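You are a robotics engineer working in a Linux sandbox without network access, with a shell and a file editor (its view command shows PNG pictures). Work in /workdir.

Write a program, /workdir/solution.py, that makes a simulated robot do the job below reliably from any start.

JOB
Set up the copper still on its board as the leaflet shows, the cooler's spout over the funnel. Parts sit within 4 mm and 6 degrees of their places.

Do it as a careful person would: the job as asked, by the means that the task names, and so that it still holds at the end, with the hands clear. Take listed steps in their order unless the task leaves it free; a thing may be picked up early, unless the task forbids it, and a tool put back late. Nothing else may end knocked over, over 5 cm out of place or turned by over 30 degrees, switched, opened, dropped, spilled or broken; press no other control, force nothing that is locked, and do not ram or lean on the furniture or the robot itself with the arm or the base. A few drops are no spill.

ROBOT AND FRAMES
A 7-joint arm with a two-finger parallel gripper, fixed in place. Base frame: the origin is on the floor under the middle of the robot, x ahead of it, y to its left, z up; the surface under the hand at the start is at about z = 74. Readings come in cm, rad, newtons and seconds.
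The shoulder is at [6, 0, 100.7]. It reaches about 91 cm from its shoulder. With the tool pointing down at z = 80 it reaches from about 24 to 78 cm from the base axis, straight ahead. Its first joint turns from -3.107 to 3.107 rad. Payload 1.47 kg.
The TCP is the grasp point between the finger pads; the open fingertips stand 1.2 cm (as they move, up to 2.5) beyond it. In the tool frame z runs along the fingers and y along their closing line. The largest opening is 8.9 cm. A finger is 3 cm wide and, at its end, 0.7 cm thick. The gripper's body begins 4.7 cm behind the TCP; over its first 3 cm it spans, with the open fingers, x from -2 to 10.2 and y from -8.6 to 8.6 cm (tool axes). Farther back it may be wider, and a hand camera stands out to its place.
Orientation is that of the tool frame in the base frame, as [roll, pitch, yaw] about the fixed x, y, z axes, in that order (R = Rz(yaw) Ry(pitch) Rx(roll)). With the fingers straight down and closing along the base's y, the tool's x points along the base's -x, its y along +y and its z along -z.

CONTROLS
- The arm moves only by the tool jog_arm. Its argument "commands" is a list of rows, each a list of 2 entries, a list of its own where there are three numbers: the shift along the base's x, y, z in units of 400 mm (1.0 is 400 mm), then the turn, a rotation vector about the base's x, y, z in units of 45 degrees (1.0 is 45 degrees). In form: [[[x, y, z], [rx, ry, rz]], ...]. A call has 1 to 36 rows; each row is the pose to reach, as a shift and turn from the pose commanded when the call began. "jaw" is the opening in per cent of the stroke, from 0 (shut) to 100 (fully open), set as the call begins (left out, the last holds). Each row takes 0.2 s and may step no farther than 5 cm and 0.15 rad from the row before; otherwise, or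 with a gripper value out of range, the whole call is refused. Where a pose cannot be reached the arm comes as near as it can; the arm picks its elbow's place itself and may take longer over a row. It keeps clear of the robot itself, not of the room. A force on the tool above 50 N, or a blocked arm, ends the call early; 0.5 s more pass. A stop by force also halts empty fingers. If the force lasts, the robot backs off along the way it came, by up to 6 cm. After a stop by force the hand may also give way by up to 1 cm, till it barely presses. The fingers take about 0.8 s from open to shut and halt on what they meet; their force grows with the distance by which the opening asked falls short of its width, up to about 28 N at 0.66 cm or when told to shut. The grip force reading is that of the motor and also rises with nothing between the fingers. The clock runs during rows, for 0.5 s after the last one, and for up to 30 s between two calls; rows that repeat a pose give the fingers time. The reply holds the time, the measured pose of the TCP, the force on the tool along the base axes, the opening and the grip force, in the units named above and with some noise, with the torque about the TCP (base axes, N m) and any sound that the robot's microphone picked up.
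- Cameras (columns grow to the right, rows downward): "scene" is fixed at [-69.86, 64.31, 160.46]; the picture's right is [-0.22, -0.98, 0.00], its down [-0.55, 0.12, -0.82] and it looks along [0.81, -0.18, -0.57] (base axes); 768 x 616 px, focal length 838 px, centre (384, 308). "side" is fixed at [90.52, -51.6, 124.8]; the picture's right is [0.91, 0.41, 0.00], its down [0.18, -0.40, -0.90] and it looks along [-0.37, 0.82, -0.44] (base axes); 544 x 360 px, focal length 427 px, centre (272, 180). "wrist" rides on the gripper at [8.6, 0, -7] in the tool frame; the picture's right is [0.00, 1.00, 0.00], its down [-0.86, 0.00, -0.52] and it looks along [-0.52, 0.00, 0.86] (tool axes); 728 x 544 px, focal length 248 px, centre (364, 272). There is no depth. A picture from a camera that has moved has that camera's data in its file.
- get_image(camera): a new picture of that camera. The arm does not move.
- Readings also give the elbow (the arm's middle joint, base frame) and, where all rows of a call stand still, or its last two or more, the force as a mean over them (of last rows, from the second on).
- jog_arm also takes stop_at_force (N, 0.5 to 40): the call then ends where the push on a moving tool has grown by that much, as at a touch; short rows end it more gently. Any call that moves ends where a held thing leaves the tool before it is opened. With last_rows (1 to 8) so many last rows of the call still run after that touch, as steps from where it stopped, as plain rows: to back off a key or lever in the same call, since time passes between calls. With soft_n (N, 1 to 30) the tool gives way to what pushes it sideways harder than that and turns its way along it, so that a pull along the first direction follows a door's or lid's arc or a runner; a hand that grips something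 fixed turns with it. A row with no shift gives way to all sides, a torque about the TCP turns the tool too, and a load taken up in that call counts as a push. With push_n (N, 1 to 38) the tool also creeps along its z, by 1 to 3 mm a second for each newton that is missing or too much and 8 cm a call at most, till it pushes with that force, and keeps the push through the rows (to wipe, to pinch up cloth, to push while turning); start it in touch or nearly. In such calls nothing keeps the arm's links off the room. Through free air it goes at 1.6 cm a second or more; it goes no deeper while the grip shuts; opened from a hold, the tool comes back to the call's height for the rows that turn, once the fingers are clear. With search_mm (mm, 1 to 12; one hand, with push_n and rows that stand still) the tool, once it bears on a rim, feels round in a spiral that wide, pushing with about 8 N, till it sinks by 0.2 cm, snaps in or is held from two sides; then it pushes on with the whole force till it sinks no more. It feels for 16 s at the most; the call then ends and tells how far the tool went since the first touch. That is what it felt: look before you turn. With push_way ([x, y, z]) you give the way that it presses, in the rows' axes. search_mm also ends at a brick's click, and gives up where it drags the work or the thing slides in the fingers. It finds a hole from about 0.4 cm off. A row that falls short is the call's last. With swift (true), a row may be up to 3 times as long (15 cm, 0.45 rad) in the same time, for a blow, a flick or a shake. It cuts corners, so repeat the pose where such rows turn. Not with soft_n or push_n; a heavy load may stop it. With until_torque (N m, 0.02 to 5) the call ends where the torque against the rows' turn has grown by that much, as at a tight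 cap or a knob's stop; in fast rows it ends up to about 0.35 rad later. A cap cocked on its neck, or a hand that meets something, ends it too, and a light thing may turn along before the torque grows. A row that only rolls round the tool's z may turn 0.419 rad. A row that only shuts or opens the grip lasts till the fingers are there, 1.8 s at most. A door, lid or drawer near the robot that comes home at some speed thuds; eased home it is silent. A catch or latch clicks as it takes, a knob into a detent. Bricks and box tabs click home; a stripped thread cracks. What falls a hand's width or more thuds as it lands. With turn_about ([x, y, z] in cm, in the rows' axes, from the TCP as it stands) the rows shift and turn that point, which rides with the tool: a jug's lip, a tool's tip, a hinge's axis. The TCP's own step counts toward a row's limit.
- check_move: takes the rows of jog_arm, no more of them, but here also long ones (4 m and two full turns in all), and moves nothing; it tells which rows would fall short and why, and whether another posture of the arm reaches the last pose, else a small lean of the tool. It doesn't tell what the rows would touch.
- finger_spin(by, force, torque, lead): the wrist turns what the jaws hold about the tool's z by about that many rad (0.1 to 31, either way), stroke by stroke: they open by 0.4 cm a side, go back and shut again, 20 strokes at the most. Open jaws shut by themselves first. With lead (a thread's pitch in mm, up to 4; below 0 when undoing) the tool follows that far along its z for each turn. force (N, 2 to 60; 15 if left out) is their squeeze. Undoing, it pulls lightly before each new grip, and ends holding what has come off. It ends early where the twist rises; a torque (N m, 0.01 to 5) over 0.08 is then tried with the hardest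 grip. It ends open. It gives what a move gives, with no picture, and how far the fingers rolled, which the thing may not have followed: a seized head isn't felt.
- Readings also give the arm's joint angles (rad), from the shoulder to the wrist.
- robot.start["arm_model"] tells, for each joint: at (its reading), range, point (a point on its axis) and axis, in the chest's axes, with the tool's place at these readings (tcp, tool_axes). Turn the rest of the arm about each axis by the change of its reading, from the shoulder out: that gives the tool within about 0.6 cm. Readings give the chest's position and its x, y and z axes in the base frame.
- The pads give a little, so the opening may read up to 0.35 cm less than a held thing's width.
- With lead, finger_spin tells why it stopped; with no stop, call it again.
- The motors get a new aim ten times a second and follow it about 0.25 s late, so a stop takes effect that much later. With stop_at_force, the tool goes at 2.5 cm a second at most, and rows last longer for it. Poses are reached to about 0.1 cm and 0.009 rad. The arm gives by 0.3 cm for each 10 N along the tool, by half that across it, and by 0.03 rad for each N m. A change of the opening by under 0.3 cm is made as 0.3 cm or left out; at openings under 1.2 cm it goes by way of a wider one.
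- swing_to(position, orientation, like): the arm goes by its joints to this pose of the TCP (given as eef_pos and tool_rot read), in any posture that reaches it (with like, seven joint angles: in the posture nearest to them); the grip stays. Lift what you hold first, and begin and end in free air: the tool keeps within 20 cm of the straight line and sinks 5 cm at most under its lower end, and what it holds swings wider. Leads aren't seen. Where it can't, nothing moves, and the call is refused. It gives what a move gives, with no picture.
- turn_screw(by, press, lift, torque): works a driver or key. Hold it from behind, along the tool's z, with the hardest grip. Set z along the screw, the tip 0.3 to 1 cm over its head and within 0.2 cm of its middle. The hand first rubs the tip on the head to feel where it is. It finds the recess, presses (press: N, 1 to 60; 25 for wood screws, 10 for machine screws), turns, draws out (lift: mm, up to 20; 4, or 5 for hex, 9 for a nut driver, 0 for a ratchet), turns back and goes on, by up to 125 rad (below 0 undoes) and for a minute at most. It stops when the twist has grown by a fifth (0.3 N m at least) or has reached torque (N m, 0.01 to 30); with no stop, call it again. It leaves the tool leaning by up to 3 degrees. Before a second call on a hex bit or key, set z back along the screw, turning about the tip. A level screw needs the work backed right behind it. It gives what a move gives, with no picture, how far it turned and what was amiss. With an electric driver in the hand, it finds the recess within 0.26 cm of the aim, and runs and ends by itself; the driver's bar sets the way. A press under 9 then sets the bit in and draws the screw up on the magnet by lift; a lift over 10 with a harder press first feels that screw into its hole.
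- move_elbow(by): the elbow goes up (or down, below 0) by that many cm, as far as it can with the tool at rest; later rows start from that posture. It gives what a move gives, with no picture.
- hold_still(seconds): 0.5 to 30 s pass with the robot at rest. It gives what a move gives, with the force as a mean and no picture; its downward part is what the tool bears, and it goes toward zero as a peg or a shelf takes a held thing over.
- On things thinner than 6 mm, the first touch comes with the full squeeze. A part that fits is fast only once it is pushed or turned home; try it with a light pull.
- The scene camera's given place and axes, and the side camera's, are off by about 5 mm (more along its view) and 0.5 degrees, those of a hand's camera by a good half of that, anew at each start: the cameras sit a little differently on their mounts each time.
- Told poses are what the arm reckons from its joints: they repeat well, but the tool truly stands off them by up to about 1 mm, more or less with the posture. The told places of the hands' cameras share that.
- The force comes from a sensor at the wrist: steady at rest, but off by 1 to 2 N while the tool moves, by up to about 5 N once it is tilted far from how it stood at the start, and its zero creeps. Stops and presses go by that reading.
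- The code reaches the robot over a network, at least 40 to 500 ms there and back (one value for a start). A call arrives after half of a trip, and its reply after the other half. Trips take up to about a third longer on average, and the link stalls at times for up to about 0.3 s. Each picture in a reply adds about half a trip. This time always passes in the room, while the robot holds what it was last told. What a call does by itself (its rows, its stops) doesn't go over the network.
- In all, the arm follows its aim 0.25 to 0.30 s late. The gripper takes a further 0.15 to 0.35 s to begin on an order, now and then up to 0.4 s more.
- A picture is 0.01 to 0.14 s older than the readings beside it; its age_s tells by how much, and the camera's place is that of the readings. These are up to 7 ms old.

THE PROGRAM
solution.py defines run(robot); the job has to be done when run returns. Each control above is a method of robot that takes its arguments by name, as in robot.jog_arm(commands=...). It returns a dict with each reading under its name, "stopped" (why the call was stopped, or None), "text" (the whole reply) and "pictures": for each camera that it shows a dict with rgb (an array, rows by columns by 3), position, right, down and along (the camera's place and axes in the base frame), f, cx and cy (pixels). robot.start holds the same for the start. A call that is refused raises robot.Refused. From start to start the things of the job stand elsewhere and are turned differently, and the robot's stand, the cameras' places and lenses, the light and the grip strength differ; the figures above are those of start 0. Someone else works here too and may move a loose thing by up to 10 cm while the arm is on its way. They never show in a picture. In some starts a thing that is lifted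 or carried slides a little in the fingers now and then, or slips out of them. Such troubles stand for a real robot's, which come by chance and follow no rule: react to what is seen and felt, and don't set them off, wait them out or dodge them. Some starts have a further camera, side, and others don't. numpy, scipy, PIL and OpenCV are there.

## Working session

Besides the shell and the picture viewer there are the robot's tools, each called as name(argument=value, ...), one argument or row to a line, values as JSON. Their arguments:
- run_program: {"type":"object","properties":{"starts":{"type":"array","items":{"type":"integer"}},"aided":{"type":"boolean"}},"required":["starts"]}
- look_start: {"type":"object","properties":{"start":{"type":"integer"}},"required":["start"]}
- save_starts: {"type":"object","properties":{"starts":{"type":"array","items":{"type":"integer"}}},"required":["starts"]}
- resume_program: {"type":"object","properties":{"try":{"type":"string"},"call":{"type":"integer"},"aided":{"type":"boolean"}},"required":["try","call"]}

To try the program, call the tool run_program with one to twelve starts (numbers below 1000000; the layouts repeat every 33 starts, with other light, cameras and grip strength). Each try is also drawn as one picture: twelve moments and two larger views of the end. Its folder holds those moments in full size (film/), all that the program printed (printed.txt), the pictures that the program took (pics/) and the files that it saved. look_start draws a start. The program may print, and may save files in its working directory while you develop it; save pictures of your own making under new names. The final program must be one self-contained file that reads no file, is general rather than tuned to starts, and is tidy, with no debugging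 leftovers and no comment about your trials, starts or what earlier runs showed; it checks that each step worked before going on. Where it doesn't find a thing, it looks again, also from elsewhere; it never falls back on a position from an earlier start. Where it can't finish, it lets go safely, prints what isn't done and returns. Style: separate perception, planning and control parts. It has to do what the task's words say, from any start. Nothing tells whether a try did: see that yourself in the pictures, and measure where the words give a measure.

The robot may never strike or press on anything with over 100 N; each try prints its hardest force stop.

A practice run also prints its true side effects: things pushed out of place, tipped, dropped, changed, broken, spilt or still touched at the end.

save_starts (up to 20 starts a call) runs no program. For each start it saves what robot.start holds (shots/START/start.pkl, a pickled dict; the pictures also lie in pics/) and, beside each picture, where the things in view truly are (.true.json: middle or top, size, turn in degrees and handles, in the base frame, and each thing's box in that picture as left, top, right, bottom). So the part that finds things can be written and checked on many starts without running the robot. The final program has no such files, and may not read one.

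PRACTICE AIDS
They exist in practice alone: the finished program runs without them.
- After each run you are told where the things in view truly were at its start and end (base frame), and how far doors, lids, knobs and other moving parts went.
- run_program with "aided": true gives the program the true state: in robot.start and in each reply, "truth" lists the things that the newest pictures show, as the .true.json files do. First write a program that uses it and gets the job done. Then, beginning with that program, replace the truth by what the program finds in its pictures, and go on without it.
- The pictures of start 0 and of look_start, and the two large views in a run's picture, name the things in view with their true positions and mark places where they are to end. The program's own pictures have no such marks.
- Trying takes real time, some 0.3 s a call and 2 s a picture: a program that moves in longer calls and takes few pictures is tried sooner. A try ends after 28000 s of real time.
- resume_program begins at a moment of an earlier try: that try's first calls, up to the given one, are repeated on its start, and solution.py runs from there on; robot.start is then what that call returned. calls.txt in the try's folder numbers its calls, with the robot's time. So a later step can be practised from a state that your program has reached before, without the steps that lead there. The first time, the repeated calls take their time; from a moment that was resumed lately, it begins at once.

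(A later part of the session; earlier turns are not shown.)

```bash
cd /workdir; cat src/f_plan.py
```

```text
# ======================================================================================
# Planning
# ======================================================================================

MOST_SLANT = np.radians(80)
STAND_OFF = 7.0
LIFT = 3.0
ROUTE_MARGIN = 2.5
ROUTE_BANDS = ((0, 95), (30, 76), (30, 66), (30, 56), (30, 46), (42, 95), (42, 66), (52, 95), (52, 66))
LEAST_GAP = 0.28
FREE_HEIGHT = BENCH + 17


def gaps(things, points, horizon=3.0):
    """For each point, the distance to the bench or the nearest thing, up to `horizon`."""
    flat = points.reshape(-1, 3)
    nearest = np.minimum(flat[:, 2] - BENCH, horizon)
    low, high = flat.min(0) - horizon, flat.max(0) + horizon
    for name, frame in things.items():
        shape = SHAPES[name]
        middle = apply(frame, shape.middle)
        if np.linalg.norm(middle - np.clip(middle, low, high)) < shape.size:
            near = np.flatnonzero(((flat - middle) ** 2).sum(1) < (shape.size + horizon) ** 2)
            nearest[near] = np.minimum(nearest[near], shape.distance(apply(inverse(frame), flat[near])))
    return nearest.reshape(points.shape[:-1])


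def finger_gap(things, tools, opening):
    return gaps(things, apply_each(tools, finger_points(opening, links=False)), 1.2).min(-1)


def arm_gap(things, joints):
    """For each posture, how far the arm is from the things and from the mast behind its shoulder."""
    spheres, radii = arm_spheres(joints)
    mast = np.linalg.norm(spheres[..., :2] - MAST, axis=-1) - MAST_RADIUS
    return (np.minimum(gaps(things, spheres, 11.0), mast) - radii).min(1)


def robot_gap(things, tools, joints, opening, load=None):
    """For each pose, how far the hand, the arm and the load (points in the tool frame) are from everything."""
    points = finger_points(opening) if load is None else np.vstack([finger_points(opening), load])
    return np.min([gaps(things, apply_each(tools, points)).min(1),
                   gaps(things, apply_each(tools, BODY_POINTS), 3.4).min(1) - 0.3, arm_gap(things, joints)], axis=0)


def backed_off(tools, by):
    return shifted(tools, -by * tools[..., :3, 2])


def separation(a, b):
    """The distance and the angle between two poses."""
    return np.linalg.norm(a[:3, 3] - b[:3, 3]), np.linalg.norm(vector_of(b[:3, :3] @ a[:3, :3].T))


class Line:
    """A straight move of the tool."""

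    def __init__(self, start, end):
        self.start, self.end = start, end

    def at(self, share):
        turn = vector_of(self.end[:3, :3] @ self.start[:3, :3].T)
        return pose(self.start[:3, 3] * (1 - share) + self.end[:3, 3] * share, rot_of(turn * share) @ self.start[:3, :3])

    def count(self, step, turn):
        """How many steps of at most this length and this turn the move takes."""
        marks = [self.at(share) for share in np.linspace(0, 1, 7)]
        parts = np.array([separation(a, b) for a, b in zip(marks, marks[1:])])
        return max(1, int(np.ceil(6 * (parts / [step, turn]).max())))

    def sampled(self, step=2.0, turn=0.12):
        return np.array([self.at(share) for share in np.linspace(0, 1, self.count(step, turn) + 1)])


class Sweep(Line):
    """A move that goes round the shoulder and keeps an upright load upright."""

    def __init__(self, start, end):
        super().__init__(start, end)
        self.polars = np.array([to_polar(start), to_polar(end)])

    def at(self, share):
        return from_polar([1 - share, share] @ self.polars)


def plan_line(things, start, end, joints, opening, least=LEAST_GAP / 2):
    """The joint angles at the end of a straight move, or None if the move is not free."""
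    tools = Line(start, end).sampled(1.2)
    track = joints_along(tools, joints)
    if track is None or robot_gap(things, tools, track, opening).min() < least:
        return None
    return track[-1]


def route_options(start, end, lowest):
    """Ways from one pose to another, the shortest first: up, across and down."""
    ends = np.array([to_polar(start), to_polar(end)])
    options = []
    for height in np.arange(max(ends[:, 2].min(), lowest), 126, 3.0):
        for near, far in ROUTE_BANDS:
            if 95 > far > ends[:, 1].max() or 30 < near < ends[:, 1].min():
                continue
            vias = [np.r_[p[0], np.clip(p[1], near, far), max(p[2], height), p[3:]] for p in ends]
            marks = [start, from_polar(vias[0]), from_polar(vias[1]), end]
            length = sum(separation(a, b)[0] for a, b in zip(marks, marks[1:]))
            options.append((length + 0.2 * height, marks))
    for _, marks in sorted(options, key=lambda option: option[0]):
        yield [Sweep(a, b) for a, b in zip(marks, marks[1:]) if max(separation(a, b)) > 0.01]


def plan_route(things, start, end, joints, opening, load=None, lowest=0.0):
    """Free sweeps between two poses and the joint angles after them, or None."""
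    ends = np.array([start, end])
    hand = np.vstack([finger_points(opening), BODY_POINTS] + ([] if load is None else [load]))
    end_gaps = robot_gap(things, ends, np.array([joints, usual_joints(ends[1:])[0][0]]), opening, load)
    if max(separation(start, end)) <= 0.01:
        return [], joints
    for legs in route_options(start, end, lowest):
        tools = np.vstack([leg.sampled() for leg in legs])
        away = np.linalg.norm(tools[:, None, :2, 3] - ends[:, :2, 3], axis=2)
        needed = np.minimum((end_gaps - 0.4 * np.abs(end_gaps) + 0.25 * away).min(1), ROUTE_MARGIN)
        if (gaps(things, apply_each(tools, hand)).min(1) < needed).any():
            continue
        track = joints_along(tools, joints)
        if track is not None and (robot_gap(things, tools, track, opening, load) >= needed).all():
            return legs, track[-1]
    return None


def plan_straightening(things, tool, joints, opening, load=None):
    """Postures, short free ways apart, that bring the elbow up while the tool stays where it is."""
    postures = [joints]
    least = min(robot_gap(things, tool[None], joints[None], opening, load)[0] - 0.5, 1.5)
    while abs(postures[-1][2]) > 0.15 and least > 0.4:
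        guess = postures[-1] - np.clip(postures[-1], -0.25, 0.25) * (np.arange(7) == 2)
        posture, reached = solve_joints(tool[None], guess[None], 16, np.arange(7) != 2)
        track = np.linspace(postures[-1], posture[0], 5)
        if (not reached[0] or np.abs(track[-1] - track[0]).max() > 0.7 or abs(track[-1, 4]) > max(1.3, abs(track[0, 4]))
                or robot_gap(things, forward(track)[0], track, opening, load).min() < least):
            break
        postures.append(posture[0])
    return postures[1:]


def plan_unwinding(things, goal, joints, opening, load=None):
    """Postures on the joints' straight way to the usual posture at a pose; none if that way is not free."""
    track = np.linspace(joints, usual_joints(goal[None])[0][0], 41)
    return track[4::4] if robot_gap(things, forward(track)[0], track, opening, load).min() > ROUTE_MARGIN else []


def open_width(grip, spare):
    return min(grip.width + 2 * spare, FULL_OPENING)


def attitudes(grip, ends, turns):
    """The tool's possible orientations on a part that goes between two poses, each with a cost, the best first."""
    downs = [-(frame @ turns)[:, 2, :3] for frame in ends]
    found = []
    for tilt in grip.tilts:
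        for roll in grip.rolls:
            for flip in (0, np.pi) if grip.fold < SPINS or grip.pinch else (0,):
                rotation = rot_of(np.multiply(grip.roll_axis, roll)) @ rot_y(-tilt) @ DOWN @ rot_z(flip)
                slants = [np.arccos(np.clip((down @ grip.axes @ rotation[:, 2]).max(), -1, 1)) for down in downs]
                cost = abs(tilt) * (2.2 if grip.pinch else 1.2) + max(0.0, -rotation[2, 0]) + 1.5 * abs(roll - grip.rolls[0])
                if max(slants) < MOST_SLANT:
                    found.append((0.8 * np.hypot(*slants) if any(map(is_tipped, ends)) else cost, rotation))
    return sorted(found, key=lambda attitude: attitude[0])


def grasps_at(step, rotation):
    """The tool poses on a part that have this orientation, with a cost for a poor hold, the best first."""
    grip, tip = step.grip, fingertip(step.grip.width)
    band = np.linspace(*grip.band, 16)
    spots = grid(steps(grip.offset, 0.5), np.arange(0.1, 2.3, 0.15))
    grasps = poses(band.mean(0) - np.c_[spots[:, 0], 0 * spots[:, 0], tip - spots[:, 1]] @ rotation.T, rotation)
    sinks = np.arange(0, 2.01, 0.1)
    local = ((band - sinks[:, None, None] * UP)[None] - grasps[:, None, None, :3, 3]) @ rotation
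    borne = (np.abs(local[..., 0]) < PAD_HALF_WIDTH - 0.1) & (local[..., 2] < tip - 0.1) & (local[..., 2] > tip - 3.0)
    length = borne[:, 0].mean(1) * np.linalg.norm(band[-1] - band[0])
    depth = borne.any(2).mean(1)
    cost = 1.5 * np.maximum(0, 1 - length / 1.2) + 1.5 * (1 - depth) + 0.15 * np.abs(spots[:, 0]) + 0.02 * spots[:, 1]
    free = length > 0.3
    fingers = finger_points(grip.width)
    hand = np.vstack([fingers + np.sign(fingers) * [0, 0.6 if grip.pinch else 0.2, 0],
                      finger_points(open_width(grip, 0.9)), BODY_POINTS])
    grasps = pose(rotation=grip.axes) @ grasps
    free &= SHAPES[step.part].distance(apply_each(grasps, hand)).min(1) > 0.13
    order = [index for index in np.argsort(cost) if free[index]]
    return grasps[order], cost[order]


def posture_costs(things, tools, rise, opening):
    """For each tool pose: how awkward it is to get there, to rise and to back off; infinite where it cannot."""
    marks = np.vstack([tools, backed_off(tools, STAND_OFF), shifted(tools, rise * UP)])
    joints, reached = usual_joints(marks)
    cost = (0.12 * np.abs(joints[:, 6]) + 0.25 * np.abs(joints[:, 4]) + 0.6 * np.maximum(0, np.abs(joints[:, 6]) - 2.0)
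            + 2.0 * np.maximum(0, 0.85 - joints[:, 3]) + 2.0 * np.maximum(0, joints[:, 3] - 2.9))
    reached &= np.abs([to_polar(tool)[3] for tool in marks]) < 2.9
    gap = np.minimum(gaps(things, apply_each(marks, BODY_POINTS)).min(1) - 0.3, arm_gap(things, joints))
    gap = np.minimum(gap, gaps(things, apply_each(marks, finger_points(opening)[-60:])).min(1) + 1.0)
    cost += 0.5 * np.maximum(0, 2.0 - gap)
    return np.where(reached & (gap > 0.3), cost, np.inf).reshape(3, -1).max(0)


def crowding_costs(things, tools, grip):
    """A cost for fingers that come close to other things; infinite where they would touch."""
    gap = np.minimum(finger_gap(things, tools, grip.width), finger_gap(things, tools, open_width(grip, 0.5)))
    room = finger_gap(things, tools, open_width(grip, 0.9))
    return np.where(gap > LEAST_GAP, 0.25 * (2.4 - gap - room) + 2.0 * np.maximum(0, 0.45 - gap), np.inf)


@dataclass
class Transfer:
    """How a part is moved: the tool's poses where it is taken and where it is let go."""
    step: Step
    pick: np.ndarray
    place: np.ndarray
    grasp: np.ndarray
    opening: float = 0.0
    route: list = None

    @property
    def goal(self):
        return self.place @ inverse(self.grasp)

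    def regrasp(self, grasp):
        self.place, self.grasp = self.goal @ grasp, grasp


def lift_of(step, things):
    """How far the part is raised straight up when it is taken."""
    home = STEP_OF[step.part]
    seated = np.linalg.norm(things[step.part][:2, 3] - apply(things['board'], home.place)[:2]) < 4
    return home.rise if seated else LIFT


def transfer_options(step, things):
    """Pairs of a way to take the part and a way to set it down, the best first."""
    grip, others = step.grip, without(things, step.part)
    ends = ((things[step.part], lift_of(step, things)), (seat_of(step, things), step.rise))
    turns = poses(np.zeros((grip.spins, 3)), [rot_z(a) for a in 2 * np.pi * np.arange(grip.spins) / grip.spins])
    index = np.arange(grip.spins)
    matching = np.where((index[:, None] - index) * grip.fold % grip.spins == 0, 0, np.inf)
    options = []
    for base_cost, rotation in attitudes(grip, [frame for frame, _ in ends], turns):
        while options and options[0][0] < base_cost + 1.0:
            yield options.pop(0)[1]
        grasps, hold_costs = grasps_at(step, rotation)
        if not len(grasps):
            continue
        sides = []
        for frame, height in ends:
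            tools = frame @ turns @ grasps[:, None]
            costs = np.tile(posture_costs(others, tools[0], height, grip.width), (len(grasps), 1))
            usable = np.isfinite(costs[0])
            if not usable.any():
                break
            costs[:, usable] += crowding_costs(others, tools[:, usable], grip)
            sides.append((tools, costs))
        else:
            (picks, pick_costs), (places, place_costs) = sides
            total = base_cost + hold_costs[:, None, None] + pick_costs[:, :, None] + place_costs[:, None] + matching
            for _ in range(6):
                g, i, j = np.unravel_index(np.argmin(total), total.shape)
                if np.isfinite(total[g, i, j]):
                    options.append((total[g, i, j], Transfer(step, picks[g, i], places[g, j], turns[i] @ grasps[g])))
                    total[:, i] += 0.3
                    total[:, :, j] += 0.3
                    total[:, i, j] = np.inf
            options.sort(key=lambda option: option[0])
    yield from (option[1] for option in options)


def load_points(part, grasp):
    return apply(inverse(grasp), SHAPES[part].skin(1.3)[0])


def widest_opening(things, tool, grip):
    """As wide an opening as the things around the fingers leave room for."""
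    tools = np.array([backed_off(tool, by) for by in (0, 1.5, 3)])
    widths = [open_width(grip, spare) for spare in ((0.45,) if grip.deeper else (1.2, 0.9, 0.7, 0.5))]
    room = [min(finger_gap(things, tools, width).min(), 0.6) for width in widths]
    return next(width for width, gap in zip(widths, room) if gap >= max(room) - 0.1)


def can_set_down(transfer, things, tool, joints):
    """Whether the held part can be carried from this pose to its place, and let go there."""
    step = transfer.step
    hover = shifted(transfer.place, step.rise * UP)
    way = plan_route(things, tool, hover, joints, step.grip.width, load_points(step.part, transfer.grasp))
    at = way if way is None else plan_line(things, hover, transfer.place, way[1], step.grip.width)
    clear = backed_off(transfer.place, STAND_OFF)
    return at is not None and plan_line(things, transfer.place, clear, at, open_width(step.grip, 0.5)) is not None


def plan_transfer(step, things, tool, joints, tries=40):
    """The best transfer of which every move is free, or None."""
    others = without(things, step.part)
    for transfer, _ in zip(transfer_options(step, things), range(tries)):
        transfer.opening = widest_opening(others, transfer.pick, step.grip)
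        ready, lifted = backed_off(transfer.pick, STAND_OFF), shifted(transfer.pick, lift_of(step, things) * UP)
        way = plan_route(things, tool, ready, joints, transfer.opening, lowest=FREE_HEIGHT)
        if way is None:
            continue
        transfer.route, at = way
        at = plan_line(others, ready, transfer.pick, at, transfer.opening)
        at = at if at is None else plan_line(others, transfer.pick, lifted, at, step.grip.width)
        if at is not None and can_set_down(transfer, others, lifted, at):
            return transfer
    return None


def built_before(step, things):
    """Where the things will be when it is this step's turn."""
    return {**things, **{earlier.part: things['board'] @ pose(earlier.place) for earlier in STEPS[:STEPS.index(STEP_OF[step.part])]}}


def first_of(options):
    return next(filter(None, options), None)


def free_spots(part, things, bench, near, tipped=False):
    """Poses on the bench with room for a part round them, the handiest first; the pipe stands only in its cradle."""
    if part == 'pipe' and not tipped:
        return [things['cradle']] if 'cradle' in things else []
    size = min(SHAPES[part].size, 8.0)
    places = grid(*[middle + steps(64, 2.0) for middle in SHOULDER[:2]], [BENCH])
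    distance = np.linalg.norm(places[:, :2] - SHOULDER[:2], axis=1)
    places = places[(distance > 32) & (distance < 62) & (depth_in(bench, places) > 0.7 * size)]
    taken = np.vstack([apply(frame, SHAPES[name].skin(2.0)[0]) for name, frame in things.items()])
    room = np.array([np.linalg.norm(taken[:, :2] - place[:2], axis=1).min() for place in places]) - size
    places, room = places[room > 1.5], room[room > 1.5]
    merit = np.minimum(room, 8) - 0.1 * np.linalg.norm(places[:, :2] - near[:2], axis=1)
    return [pose(places[index]) for index in best_apart(places, merit, 3, 12)]


def aside_poses(part, things, bench, rest):
    """Poses on free spots for a part that rests like this; if it lies, with its top not away from the robot."""
    shape, tipped = SHAPES[part], is_tipped(rest)
    others = without(things, part, *['cradle'] * (part == 'pipe' and not tipped))
    for spot in free_spots(part, things, bench, things[part][:3, 3], tipped):
        if tipped:
            yaws = heading(SHOULDER - spot[:3, 3]) - heading(rest[:3, 2]) + np.array([0, 0.8, -0.8, 1.5, -1.5])
        else:
            yaws = np.arange(6 if part == 'bucket' else 1) * np.pi / 3
        for yaw in yaws:
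            goal = pose(rotation=rot_z(yaw)) @ rest
            goal = spot @ shifted(goal, -apply(goal, shape.middle) * [1, 1, 0] * tipped)
            if gaps(others, apply(goal, shape.skin(1.0)[0]) + 1.2 * UP).min() > 0.8:
                yield goal


def plan_aside(holders, things, bench, tool, joints, helps, rest=np.eye(4)):
    """A transfer that sets a part aside so that `helps` holds for the things afterwards, or None.

    `holders` are the part's step with each of the grips that may be used.
    """
    part = holders[0].part
    transfers = (first_of(plan_transfer(holder.aside(goal), things, tool, joints, 12) for holder in holders)
                 for goal in aside_poses(part, things, bench, rest))
    return first_of(transfer for transfer in islice(filter(None, transfers), 4) if helps({**things, part: transfer.goal}))


def poised_over(part, things):
    """A tool pose high over a part, and its joint angles."""
    tool = from_polar([heading(things[part][:3, 3] - SHOULDER), 40, BENCH + 42, 0, 0, 0])
    return tool, usual_joints(tool[None])[0][0]


def can_do(step, things):
    """Whether a step could be done with the things standing like this."""
    return plan_transfer(step, things, *poised_over(step.part, things), 20) is not None


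def holders_of(step, things):
    """The step with each grip by which the fingers can get at its part, narrowed to the tilts at which they can."""
    frame, holders = things[step.part], []
    for grip in (step.grip, *step.spares * is_tipped(frame)):
        tilts = [tilt for tilt in grip.tilts
                 if first_of(transfer_options(replace(step, grip=replace(grip, tilts=[tilt])).aside(frame), things))]
        holders += [replace(step, grip=replace(grip, tilts=tilts))] * bool(tilts)
    return holders


def ways_to_rest(part, frame):
    """The rests in which a part that now has this pose may be set aside, the most upright first."""
    as_it_lies = [laid(part, frame[:3, :3])] * (has_yaw(part) and is_tipped(frame))
    others = sorted(rests_of(part), key=lean_of) + [laid(part, rot_x(np.pi / 2))]
    return [np.eye(4)] + as_it_lies + others * (part != 'pipe')


def plan_progress(step, things, bench, tool, joints, leeway=0.4):
    """The transfer that does a step; else the first of a few that set the part aside, to be taken anew.

    The first may leave it leaning more than now by `leeway`; each further one has to bring it nearer to upright.
    """
    transfer, lean = plan_transfer(step, things, tool, joints), lean_of(things[step.part])
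    holders = holders_of(step, things) if transfer is None and lean + leeway > 0 else []
    if not holders:
        return transfer

    def helps(later):
        return plan_progress(step, later, bench, *poised_over(step.part, later), -0.15) is not None

    rests = [rest for rest in ways_to_rest(step.part, things[step.part]) if lean - 2.2 < lean_of(rest) < min(lean + leeway, 2.6)]
    return (first_of(plan_transfer(holder, things, tool, joints) for holder in holders if holder.grip.band is not step.grip.band)
            or first_of(plan_aside(holders, things, bench, tool, joints, helps, rest) for rest in rests))


def plan_next(step, things, bench, tool, joints):
    """A transfer that brings a step nearer, if need be by clearing a neighbour away; or None."""
    transfer = plan_progress(step, things, bench, tool, joints)
    place = things[step.part][:3, 3]
    loose = {other.part: np.linalg.norm(things[other.part][:3, 3] - place) - SHAPES[other.part].size
             for other in steps_left(things) if other.part != step.part and other.part in things}
    near = [name for name in sorted(loose, key=loose.get) if loose[name] < 12][:4]
    for group in [[name] for name in near] + [near[:count] for count in range(2, len(near) + 1)]:
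        def helps(later):
            return plan_progress(step, without(later, *group[1:]), bench, *poised_over(step.part, later)) is not None

        if transfer is None and helps(without(things, group[0])):
            transfer = plan_aside([STEP_OF[group[0]]], things, bench, tool, joints, helps)
    return transfer


def plan_early(step, things, bench, tool, joints):
    """A transfer that fetches a part now if the still, as it grows, would bar the way to it; else None."""
    def in_reach(now):
        return can_do(step, built_before(step, now))

    far = np.linalg.norm(things[step.part][:2, 3] - SHOULDER[:2]) > 60
    return plan_aside([step], things, bench, tool, joints, in_reach) if far and not in_reach(things) else None


def plan_set_down(transfer, things, bench, tool, joints):
    """A transfer that leaves the part in the hand on a free spot, or None."""
    step, grasp = transfer.step, transfer.grasp
    for spot in free_spots(step.part, things, bench, tool[:3, 3]):
        yaws = [0] if step.part == 'pipe' else steps(np.pi, np.pi / 8)
        goals = np.array([turned(spot, rot_z(yaw), spot[:3, 3]) for yaw in yaws])
        costs = posture_costs(things, goals @ grasp, LIFT, step.grip.width) + crowding_costs(things, goals @ grasp, step.grip)
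        for index in np.argsort(costs)[:3]:
            option = Transfer(step.aside(goals[index]), transfer.pick, goals[index] @ grasp, grasp)
            if np.isfinite(costs[index]) and can_set_down(option, things, tool, joints):
                return option
    return None


def survey_views(bearing, side):
    """Polar poses from which the camera sees the whole bench, round the board's bearing."""
    rows = [(-0.6, 57, 104, 0, -0.55), (0, 57, 104, 0, -0.55), (0.6, 57, 104, 0, -0.55), (0.65, 35, 102, 0, -0.4),
            (0, 33, 102, 0, -0.4), (-0.65, 35, 102, 0, -0.4), (0, 48, 97, -1.9, -0.1), (0, 48, 97, 1.9, -0.1)]
    return [np.array([bearing + side * offset, distance, height, side * twist, 0, lean]) for offset, distance, height, twist, lean in rows]


def other_views(bearing):
    """Polar poses that look at the bench from elsewhere and from nearer."""
    rows = [(offset, 34, 95, twist, -0.3) for offset, twist in ((-1.1, 0), (-0.65, 1.2), (-0.2, -1.2), (0.2, 1.2), (0.65, -1.2), (1.1, 0))]
    rows += [(offset, 62, 102, 0, -0.5) for offset in (1.0, 0.3, -0.3, -1.0)]
    return [np.array([bearing + offset, distance, height, twist, 0, lean]) for offset, distance, height, twist, lean in rows]


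def views_of(place, height=19.0):
    """Polar poses that look at one place from three sides."""
    bearing, distance = heading(place - SHOULDER), np.linalg.norm(place[:2] - SHOULDER[:2])
    top = place[2] + height
    if distance > 64:
        far = min((distance - 64) / 24, 1.0)
        return [np.array([bearing + side * 0.16, 65 + 8 * far, top + 1, -side * 0.6, 0, -0.38 - 0.22 * far]) for side in (0, 1, -1)]
    return [np.array([bearing, max(distance + 2, 31), top, twist, 0, -0.35]) for twist in (0, 1.5, -1.5)]


def plan_view(things, view, tool, joints, opening, load=None):
    """A way to a polar pose, or to the nearest free one above it or farther out; None if there is none."""
    for rise, out in sorted(grid(np.arange(0, 25, 3.0), np.arange(0, 13, 3.0)).tolist(), key=lambda shift: shift[0] + 1.4 * shift[1]):
        goal = from_polar(view + [0, out, rise, 0, 0, 0.025 * out * np.cos(view[3])])
        posture, reached = usual_joints(goal[None])
        if reached[0] and robot_gap(things, goal[None], posture, opening, load)[0] > 2.9:
            way = plan_route(things, tool, goal, joints, opening, load, FREE_HEIGHT)
            if way is not None:
                return way[0]
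    return None
```

```bash
cd /workdir; cat src/g_control.py
```

```text
# ======================================================================================
# Control
# ======================================================================================

TOUCH = 4.0
ROWS_PER_CALL = 36
SEATED = 0.3
NUDGES = np.vstack([np.zeros(3), circle(0.22, 0, 6), np.zeros(3), circle(0.42, 0, 6)])
MOST_MOVES = 8
MOST_SETBACKS = 40
MOST_REPEATS = 8


class Setback(Exception):
    """A move did not do what it was meant to do; `place` is where to look for the cause."""

    def __init__(self, text, place=None):
        super().__init__(text)
        self.place = place


def eased(count):
    """Shares of a way of so many steps, with shorter steps at its ends."""
    index = np.arange(count + 2)
    speeds = np.minimum(1, 0.35 * np.minimum(index + 1, count + 2 - index))
    return np.cumsum(speeds) / speeds.sum()


class Arm:
    """The robot's controls, in poses and cm."""

    def __init__(self, robot):
        self.robot, self.reading = robot, robot.start

    @property
    def twisted(self):
        """Whether the elbow or the wrist has wandered far from the usual posture."""
        return abs(self.joints[2]) > 1.2 or abs(self.joints[4]) > 1.4

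    @property
    def tool(self):
        return pose(self.reading['eef_pos'], Rotation.from_euler('xyz', self.reading['tool_rot']).as_matrix())

    @property
    def joints(self):
        return np.array(self.reading['joint angles'])

    @property
    def opening(self):
        return self.reading['opening']

    def _call(self, control, **arguments):
        try:
            self.reading = control(**arguments)
        except self.robot.Refused as refusal:
            raise Setback(f'the robot refused a move ({refusal})') from None

    def jog(self, tools, opening=None, **options):
        """Passes through the poses, one to a row; returns why it stopped early, if it did."""
        if opening is not None:
            options['jaw'] = float(np.clip(100 * opening / FULL_OPENING, 0, 100))
        for done in range(0, len(tools), ROWS_PER_CALL):
            now = self.tool
            rows = [[((tool[:3, 3] - now[:3, 3]) / 40).tolist(), (vector_of(tool[:3, :3] @ now[:3, :3].T) / (np.pi / 4)).tolist()]
                    for tool in tools[done:done + ROWS_PER_CALL]]
            self._call(self.robot.jog_arm, commands=rows, **options)
            if self.reading['stopped']:
                return self.reading['stopped']
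        return None

    def glide(self, legs, step=4.4, turn=0.13, opening=None):
        """Runs along the legs, slowing down at the ends of each."""
        calls = [[]]
        for leg in legs:
            tools = [leg.at(share) for share in eased(leg.count(step, turn))]
            if calls[-1] and len(calls[-1]) + len(tools) > ROWS_PER_CALL:
                calls.append([])
            calls[-1] += tools
        for tools in calls:
            stopped = self.jog(tools or [self.tool], opening)
            if stopped or (tools and separation(self.tool, tools[-1])[0] > 1.0):
                raise Setback(f'the arm did not get through ({stopped})')

    def move_to(self, tool, step=2.0):
        self.glide([Line(self.tool, tool)], step, 0.08)

    def try_to(self, tool, step=2.0):
        """Goes straight toward a pose, as far as the arm reaches."""
        line = Line(self.tool, tool)
        stopped = self.jog([line.at(share) for share in eased(line.count(step, 0.08))])
        if stopped:
            raise Setback(f'the arm did not get through ({stopped})')

    def feel_along(self, marks, force=TOUCH):
        """Goes through (pose, step) marks until it touches something; tells why it stopped on the way."""
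        starts = [self.tool] + [tool for tool, _ in marks]
        tools = [row for start, (end, step) in zip(starts, marks) for row in Line(start, end).sampled(step, 0.03)[1:]]
        return self.jog(tools, stop_at_force=force)

    def swing_to(self, tool, posture=None):
        """Goes by its joints to a pose in free air, in this posture or else in the usual one."""
        posture = usual_joints(tool[None])[0][0] if posture is None else posture
        angles = Rotation.from_matrix(tool[:3, :3]).as_euler('xyz')
        self._call(self.robot.swing_to, position=tool[:3, 3].tolist(), orientation=angles.tolist(), like=posture.tolist())

    def set_opening(self, opening):
        self.jog([self.tool], opening)

    def photo(self, mount):
        return Picture(self.robot.get_image(camera='wrist')['pictures']['wrist'], mount, self.tool, self.opening)


class Lookout:
    """Takes the hand's camera to where it sees the things."""

    def __init__(self, arm, watch):
        self.arm, self.watch = arm, watch
        self.bearing = to_polar(arm.tool)[0]

    def photo(self):
        return self.arm.photo(self.watch.mount)

    def go_to(self, view):
        """Goes to a polar pose, or a free one above it; tells whether there was a way."""
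        legs = plan_view(self.watch.things, view, self.arm.tool, self.arm.joints, self.arm.opening)
        if legs is not None:
            self.arm.glide(legs)
        return legs is not None

    def withdraw(self):
        self.go_to(np.array([to_polar(self.arm.tool)[0], 36, BENCH + 44, 0, 0, -0.3]))

    def photos_from(self, views):
        pictures = []
        for view in views:
            self.straighten()
            if self.go_to(view):
                pictures.append(self.photo())
        return pictures

    def straighten(self, things=None, load=None):
        """Brings the elbow back up where it has wandered: on the spot if there is room, else high over everything."""
        arm, tool = self.arm, self.arm.tool
        if abs(arm.joints[2]) > 0.35:
            with suppress(Setback):
                for posture in plan_straightening(things or self.watch.things, tool, arm.joints, arm.opening, load):
                    arm.swing_to(tool, posture)
        if arm.twisted:
            self.untwist(things, load)

    def untwist(self, things=None, load=None):
        """Brings the arm into its usual posture, high over everything."""
        arm, things = self.arm, things or self.watch.things
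        high = np.array([to_polar(arm.tool)[0], 42, BENCH + 46 + 8 * (load is not None), 0, 0, -0.3 * (load is None)])
        legs = plan_view(things, high, arm.tool, arm.joints, arm.opening, load)
        if legs is not None:
            arm.glide(legs)
        else:
            now = to_polar(arm.tool)
            arm.feel_along([(from_polar([now[0], min(now[1], 58), max(now[2] + 1, high[2]), *now[3:]]), 0.5)], 2 * TOUCH)
        if arm.tool[2, 3] < high[2] - 14:
            raise Setback('the arm cannot rise')
        self._swing_to(from_polar(high), things, load)

    def _swing_to(self, goal, things, load=None):
        """Swings into the usual posture at a pose: at once, or where that is refused, bit by bit."""
        arm = self.arm
        try:
            arm.swing_to(goal)
        except Setback:
            for posture in plan_unwinding(things, goal, arm.joints, arm.opening, load):
                arm.swing_to(forward(posture[None])[0][0], posture)

    def survey(self):
        """Finds all the things at the start."""
        arm, watch = self.arm, self.watch
        with suppress(Setback):
            arm.move_to(shifted(arm.tool, UP * max(0, BENCH + 33 - arm.tool[2, 3])), 4.0)
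        self._swing_to(from_polar([self.bearing, 50, BENCH + 33, 0, 0, -0.4]), watch.things)
        self.bearing = watch.board_bearing(arm.robot.start['pictures']['scene'])
        pictures = self.photos_from(survey_views(self.bearing, 1 if to_polar(arm.tool)[0] < self.bearing else -1))
        watch.find_all(pictures, self.middle)
        if 'board' in watch.things:
            self.bearing = heading(watch.things['board'][:3, 3] - SHOULDER)
        self._find_missing(pictures, self.middle, 66, 2)
        if self.wanted:
            self._find_missing(pictures + self.photos_from(other_views(self.bearing)), self.middle, 66, 4)

    @property
    def middle(self):
        return from_polar([self.bearing, 55, BENCH, 0, 0, 0])[:3, 3]

    @property
    def wanted(self):
        return [name for name in self.watch.missing if name == 'board' or name in STEP_OF]

    def _find_missing(self, pictures, middle, reach, ways):
        """Seeks what is missing in the pictures, and takes a closer look at what they show only faintly."""
        watch = self.watch
        for _ in range(2):
            if watch.missing:
                watch.find(watch.missing, pictures, middle, reach, ways)
            faint = [name for name in watch.things if name in STEP_OF and watch.certainty[name] < SURE]
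            for name in faint:
                pictures += self._look_closely(name, ways)
            if not set(faint) & set(self.wanted):
                return

    def _look_closely(self, name, ways):
        watch = self.watch
        place = apply(watch.things[name], SHAPES[name].middle)
        pictures = self.photos_from(views_of(place, 11 + SHAPES[name].size))
        if pictures:
            watch.find([name], pictures, place, 2 * SHAPES[name].size + 4, ways)
        watch.certainty[name] = SURE
        return pictures

    def search(self, place):
        """Checks the things round a place and seeks what is lost, there and then everywhere."""
        watch, pictures = self.watch, []
        for views, middle, reach in ((views_of(np.r_[place[:2], BENCH], 24), place, 26),
                                     (survey_views(self.bearing, 1), self.middle, 66), (other_views(self.bearing), self.middle, 66)):
            pictures += self.photos_from(views)
            watch.forget(*watch.gone(pictures, watch.things))
            if pictures:
                self._find_missing(pictures, middle, reach, 4)
            if not self.wanted:
                return

    def expect(self, picture, names):
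        """Raises a setback if the picture shows that any of these things has gone from its place."""
        gone = self.watch.gone([picture], names)
        if gone:
            place = self.watch.things[gone[0]][:3, 3]
            self.watch.forget(*gone)
            raise Setback(f'not where it was: the {", the ".join(gone)}', place)

    def check_placed(self, step, seat):
        """Sees how a part sits that has just been let go, from other sides too if there is doubt."""
        watch, part = self.watch, step.part
        pictures = [self.photo()]
        watch.note(part, watch.at_seat(part, seat, pictures))
        if watch.certainty[part] < LIKELY + 0.05 or misfit(step, watch.things) > 0.7 or part == 'bucket':
            pictures += self.photos_from(views_of(apply(seat, SHAPES[part].middle), 11 + SHAPES[part].size))
            watch.note(part, watch.at_seat(part, seat, pictures))
        if watch.certainty[part] < GONE:
            watch.forget(part)
            raise Setback(f'the {part} did not stay where it was put', seat[:3, 3])
        if watch.certainty[part] < LIKELY + 0.05:
            watch.dim.add(part)
        watch.certainty[part] = SURE
        if step.spot is None:
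            watch.placed.add(part)


class Mover:
    """Takes a part, carries it and sets it down."""

    def __init__(self, arm, lookout):
        self.arm, self.lookout, self.watch = arm, lookout, lookout.watch
        self.transfer, self.grasp, self.grip_opening = None, None, 0.0

    @property
    def others(self):
        return without(self.watch.things, self.transfer.step.part)

    @property
    def holding(self):
        return self.transfer is not None and self.arm.opening > 0.25

    def move(self, transfer):
        if self._approach(transfer):
            self._take(transfer)
            self._deliver()

    def _approach(self, transfer):
        """Goes up to the part and looks at it; tells whether the plan still fits."""
        watch, part = self.watch, transfer.step.part
        self.arm.glide(transfer.route, opening=transfer.opening)
        picture, before = self.lookout.photo(), watch.things[part]
        sighting = watch.follow(part, [picture])
        distance, angle = separation(sighting.frame @ transfer.grasp, transfer.pick)
        if sighting.score < LIKELY - 0.05 or (has_yaw(part) and distance > 0.5):
            watch.forget(part)
            raise Setback(f'the {part} is not where it was', before[:3, 3])
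        watch.things[part] = sighting.frame
        self.lookout.expect(picture, watch.neighbours(part))
        transfer.pick = sighting.frame @ transfer.grasp
        return distance < 0.5 and angle < 0.15

    def _take(self, transfer):
        """Closes on the part, which the pads then centre and square between them, and lifts it."""
        arm, step, pick = self.arm, transfer.step, transfer.pick
        frame, lift, grip = self.watch.things[step.part], lift_of(step, self.watch.things), step.grip
        arm.feel_along([(backed_off(pick, 4.5), 0.5), (backed_off(pick, 0.6), 0.5), (backed_off(pick, -grip.deeper), 0.2)])
        reached = (arm.tool[:3, 3] - pick[:3, 3]) @ pick[:3, 2] > -0.3
        if reached:
            if grip.deeper:
                arm.move_to(shifted(arm.tool, 0.08 * UP))
            off = inverse(pick) @ arm.tool
            transfer.regrasp(transfer.grasp @ pose(off[:3, 3] * [1, 0, 1], rot_y(vector_of(off[:3, :3])[1])))
            arm.set_opening(0)
        if not reached or abs(arm.opening - grip.width + 0.1) > min(0.6, 0.5 * grip.width):
            arm.set_opening(transfer.opening)
            arm.move_to(backed_off(pick, STAND_OFF))
            self.watch.forget(step.part)
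            raise Setback(f'the fingers missed the {step.part}', frame[:3, 3])
        self.transfer, self.grasp, self.grip_opening = transfer, transfer.grasp, arm.opening
        self.watch.placed.discard(step.part)
        arm.move_to(shifted(arm.tool, lift * UP), 1.0)

    def _check_hold(self):
        change, self.grip_opening = abs(self.arm.opening - self.grip_opening), self.arm.opening
        if not self.holding or change > 0.5:
            raise Setback(f'the {self.transfer.step.part} has slipped')

    def _deliver(self):
        arm, transfer = self.arm, self.transfer
        step = transfer.step
        self._check_hold()
        way = plan_route(self.others, arm.tool, shifted(transfer.place, step.rise * UP), arm.joints, arm.opening,
                         load_points(step.part, transfer.grasp))
        if way is None:
            raise Setback(f'there is no free way for the {step.part}')
        arm.glide(way[0], 3.2, 0.11)
        self._line_up()
        self._lower()
        seat = shifted(transfer.goal, (arm.tool - transfer.place)[:3, 3] * [1, 1, 0])
        self.watch.things[step.part] = seat
        self._let_go()
        self.lookout.check_placed(step, seat)

    def _line_up(self):
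        """Looks at the held part and its seat until it hangs right over it."""
        arm, watch, transfer = self.arm, self.watch, self.transfer
        step = transfer.step
        for _ in range(3):
            self._check_hold()
            picture = self.lookout.photo()
            spin = inverse(seat_of(step, watch.things))[:3, :3] @ transfer.goal[:3, :3]
            sighting = watch.in_hand(step, picture, self.grasp)
            if sighting.support < 0.33:
                if step.spot is None:
                    raise Setback(f'the {step.part} does not hang as it should')
                return
            watch.things[step.part] = sighting.frame
            transfer.grasp = inverse(sighting.frame) @ picture.tool
            self.lookout.expect(picture, step.bases)
            for base in step.bases:
                watch.settle(base, picture)
            transfer.place = seat_of(step, watch.things) @ pose(rotation=spin) @ transfer.grasp
            hover = shifted(transfer.place, step.rise * UP)
            distance, angle = separation(arm.tool, hover)
            if distance < 0.6 and angle < 0.06:
                return
            arm.move_to(hover)

    def _lower(self):
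        """Lowers the part till it touches; where it catches on a rim, tries again a little to the side."""
        arm, transfer = self.arm, self.transfer
        step = transfer.step
        short = self._feel_down(transfer.place)
        for nudge in NUDGES if step.socketed else []:
            if short < SEATED or (nudge.any() and short > step.entry + 0.5):
                break
            if nudge.any():
                arm.move_to(shifted(arm.tool, 0.5 * UP), 0.5)
            else:
                arm.move_to(shifted(transfer.place, step.rise * UP), 1.0)
                self._line_up()
            short = self._feel_down(shifted(transfer.place, nudge))
        if short >= SEATED and step.spot is None:
            arm.move_to(shifted(transfer.place, step.rise * UP), 1.0)
            raise Setback(f'the {step.part} does not go into its place')

    def _feel_down(self, place):
        """Goes down to a pose, and on from each touch for as long as the part sinks; returns how far short it ends."""
        arm, step = self.arm, self.transfer.step
        short = arm.tool[2, 3] - place[2, 3]
        while True:
            marks = [(min(short, step.rise - 0.8), 0.4), (step.entry + 0.3, 0.4), (0.4, 0.15 + 0.03 * step.entry), (-0.8, 0.12)]
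            arm.feel_along([(shifted(place, height * UP), pace) for height, pace in marks if height <= short], 3.0)
            self._check_hold()
            before, short = short, arm.tool[2, 3] - place[2, 3]
            if short < SEATED or short > before - 0.15:
                return short
            place = shifted(place, (arm.tool - place)[:3, 3] * [1, 1, 0])

    def _let_go(self):
        arm = self.arm
        arm.set_opening(widest_opening(self.others, arm.tool, self.transfer.step.grip))
        self.transfer = None
        arm.try_to(backed_off(arm.tool, STAND_OFF), 1.6)

    def empty_hand(self):
        """Sets down what the hand still holds; forgets where a part is that it has lost."""
        arm, watch = self.arm, self.watch
        if self.holding:
            arm.set_opening(0)
        if self.holding:
            self.grip_opening = arm.opening
            self.lookout.straighten(self.others, load_points(self.transfer.step.part, self.transfer.grasp))
            transfer = plan_set_down(self.transfer, self.others, watch.bench, arm.tool, arm.joints)
            back = self.transfer.step.aside(self.transfer.pick @ inverse(self.transfer.grasp))
            self.transfer = transfer or replace(self.transfer, step=back, place=self.transfer.pick)
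            self._deliver()
        elif self.transfer is not None:
            watch.forget(self.transfer.step.part)
            self.transfer = None
            arm.move_to(shifted(arm.tool, LIFT * UP))

    def put_down(self):
        """Lowers a part that cannot be carried anywhere till something bears it, and lets go."""
        if self.holding:
            self.arm.feel_along([(shifted(self.arm.tool, (BENCH - self.arm.tool[2, 3]) * UP), 0.5)], 3.0)
            self.watch.forget(self.transfer.step.part)
            self._let_go()


class Job:
    """Builds the still step by step, and deals with what goes wrong on the way."""

    def __init__(self, robot):
        self.arm = Arm(robot)
        self.watch = Watch(self.arm.tool, robot.start['pictures']['wrist'])
        self.lookout = Lookout(self.arm, self.watch)
        self.mover = Mover(self.arm, self.lookout)
        self.moves = dict.fromkeys(STEP_OF, 0)
        self.placings = dict.fromkeys(STEP_OF, 0)
        self.unchecked = list(STEPS)

    def _plan(self, planner, step):
        self.lookout.straighten()
        return planner(step, self.watch.things, self.watch.bench, self.arm.tool, self.arm.joints)

    def _fetch_early(self):
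        while self.unchecked:
            step = self.unchecked.pop()
            transfer = self._plan(plan_early, step) if step.part in self.watch.things else None
            if transfer is not None:
                self.unchecked += [step] * (self.moves[step.part] < 2)
                self.moves[step.part] += 1
                self.mover.move(transfer)

    def _next_step(self):
        left = steps_left(self.watch.things, [part for part, count in self.placings.items() if count > 2])
        return left[0] if left else None

    def _work(self):
        """Does the steps that are left; returns what keeps it from going on, if anything does."""
        if 'board' not in self.watch.things:
            return 'the board cannot be found'
        self._fetch_early()
        while step := self._next_step():
            if step.part not in self.watch.things:
                self.lookout.search(self.lookout.middle)
                if step.part not in self.watch.things:
                    return f'the {step.part} cannot be found'
                continue
            if self.moves[step.part] >= MOST_MOVES:
                return f'the {step.part} cannot be put in its place'
            self.moves[step.part] += 1
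            transfer = self._plan(plan_next, step)
            if transfer is None:
                self.lookout.untwist()
                transfer = self._plan(plan_next, step)
            if transfer is None:
                self.moves[step.part] += 2
                place = self.watch.things[step.part][:3, 3]
                self.watch.forget(step.part)
                raise Setback(f'the {step.part} cannot be reached', place)
            self.mover.move(transfer)
            self.placings[step.part] += misfit(step, self.watch.things) < 2
        self._inspect()
        return None

    def _inspect(self):
        """Looks the finished still over from both ends."""
        board = self.watch.things['board']
        for along in (RECEIVER, STILL):
            for picture in self.lookout.photos_from(views_of(apply(board, [along, 0, 0]), 36)[:1]):
                self.lookout.expect(picture, [*STEP_OF, 'board'])

    def run(self):
        trouble, obstacle, setbacks = None, 'too much went wrong', []
        while len(setbacks) < MOST_SETBACKS:
            try:
                if self.watch.bench is None:
                    self.lookout.survey()
                elif trouble is not None:
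                    self.mover.empty_hand()
                    self.lookout.search(trouble)
                obstacle = self._work()
                break
            except Setback as setback:
                print(f'Setback: {setback}.')
                trouble = self.arm.tool[:3, 3] if setback.place is None else setback.place
                setbacks.append(str(setback))
                if setbacks[-MOST_REPEATS:].count(str(setback)) == MOST_REPEATS:
                    break
        self._finish(obstacle)

    def _finish(self, obstacle):
        """Leaves the hand empty and clear, and tells what is not done."""
        for action in (self.mover.empty_hand, self.mover.put_down, self.lookout.withdraw):
            try:
                action()
            except Setback as setback:
                print(f'While taking the hand clear: {setback}.')
        left = [step.part for step in steps_left(self.watch.things)]
        if obstacle:
            print(f'Stopped: {obstacle}.')
        print(f'Not done: {", ".join(left)}.' if left else 'The still is set up.')


def run(robot):
    Job(robot).run()
```

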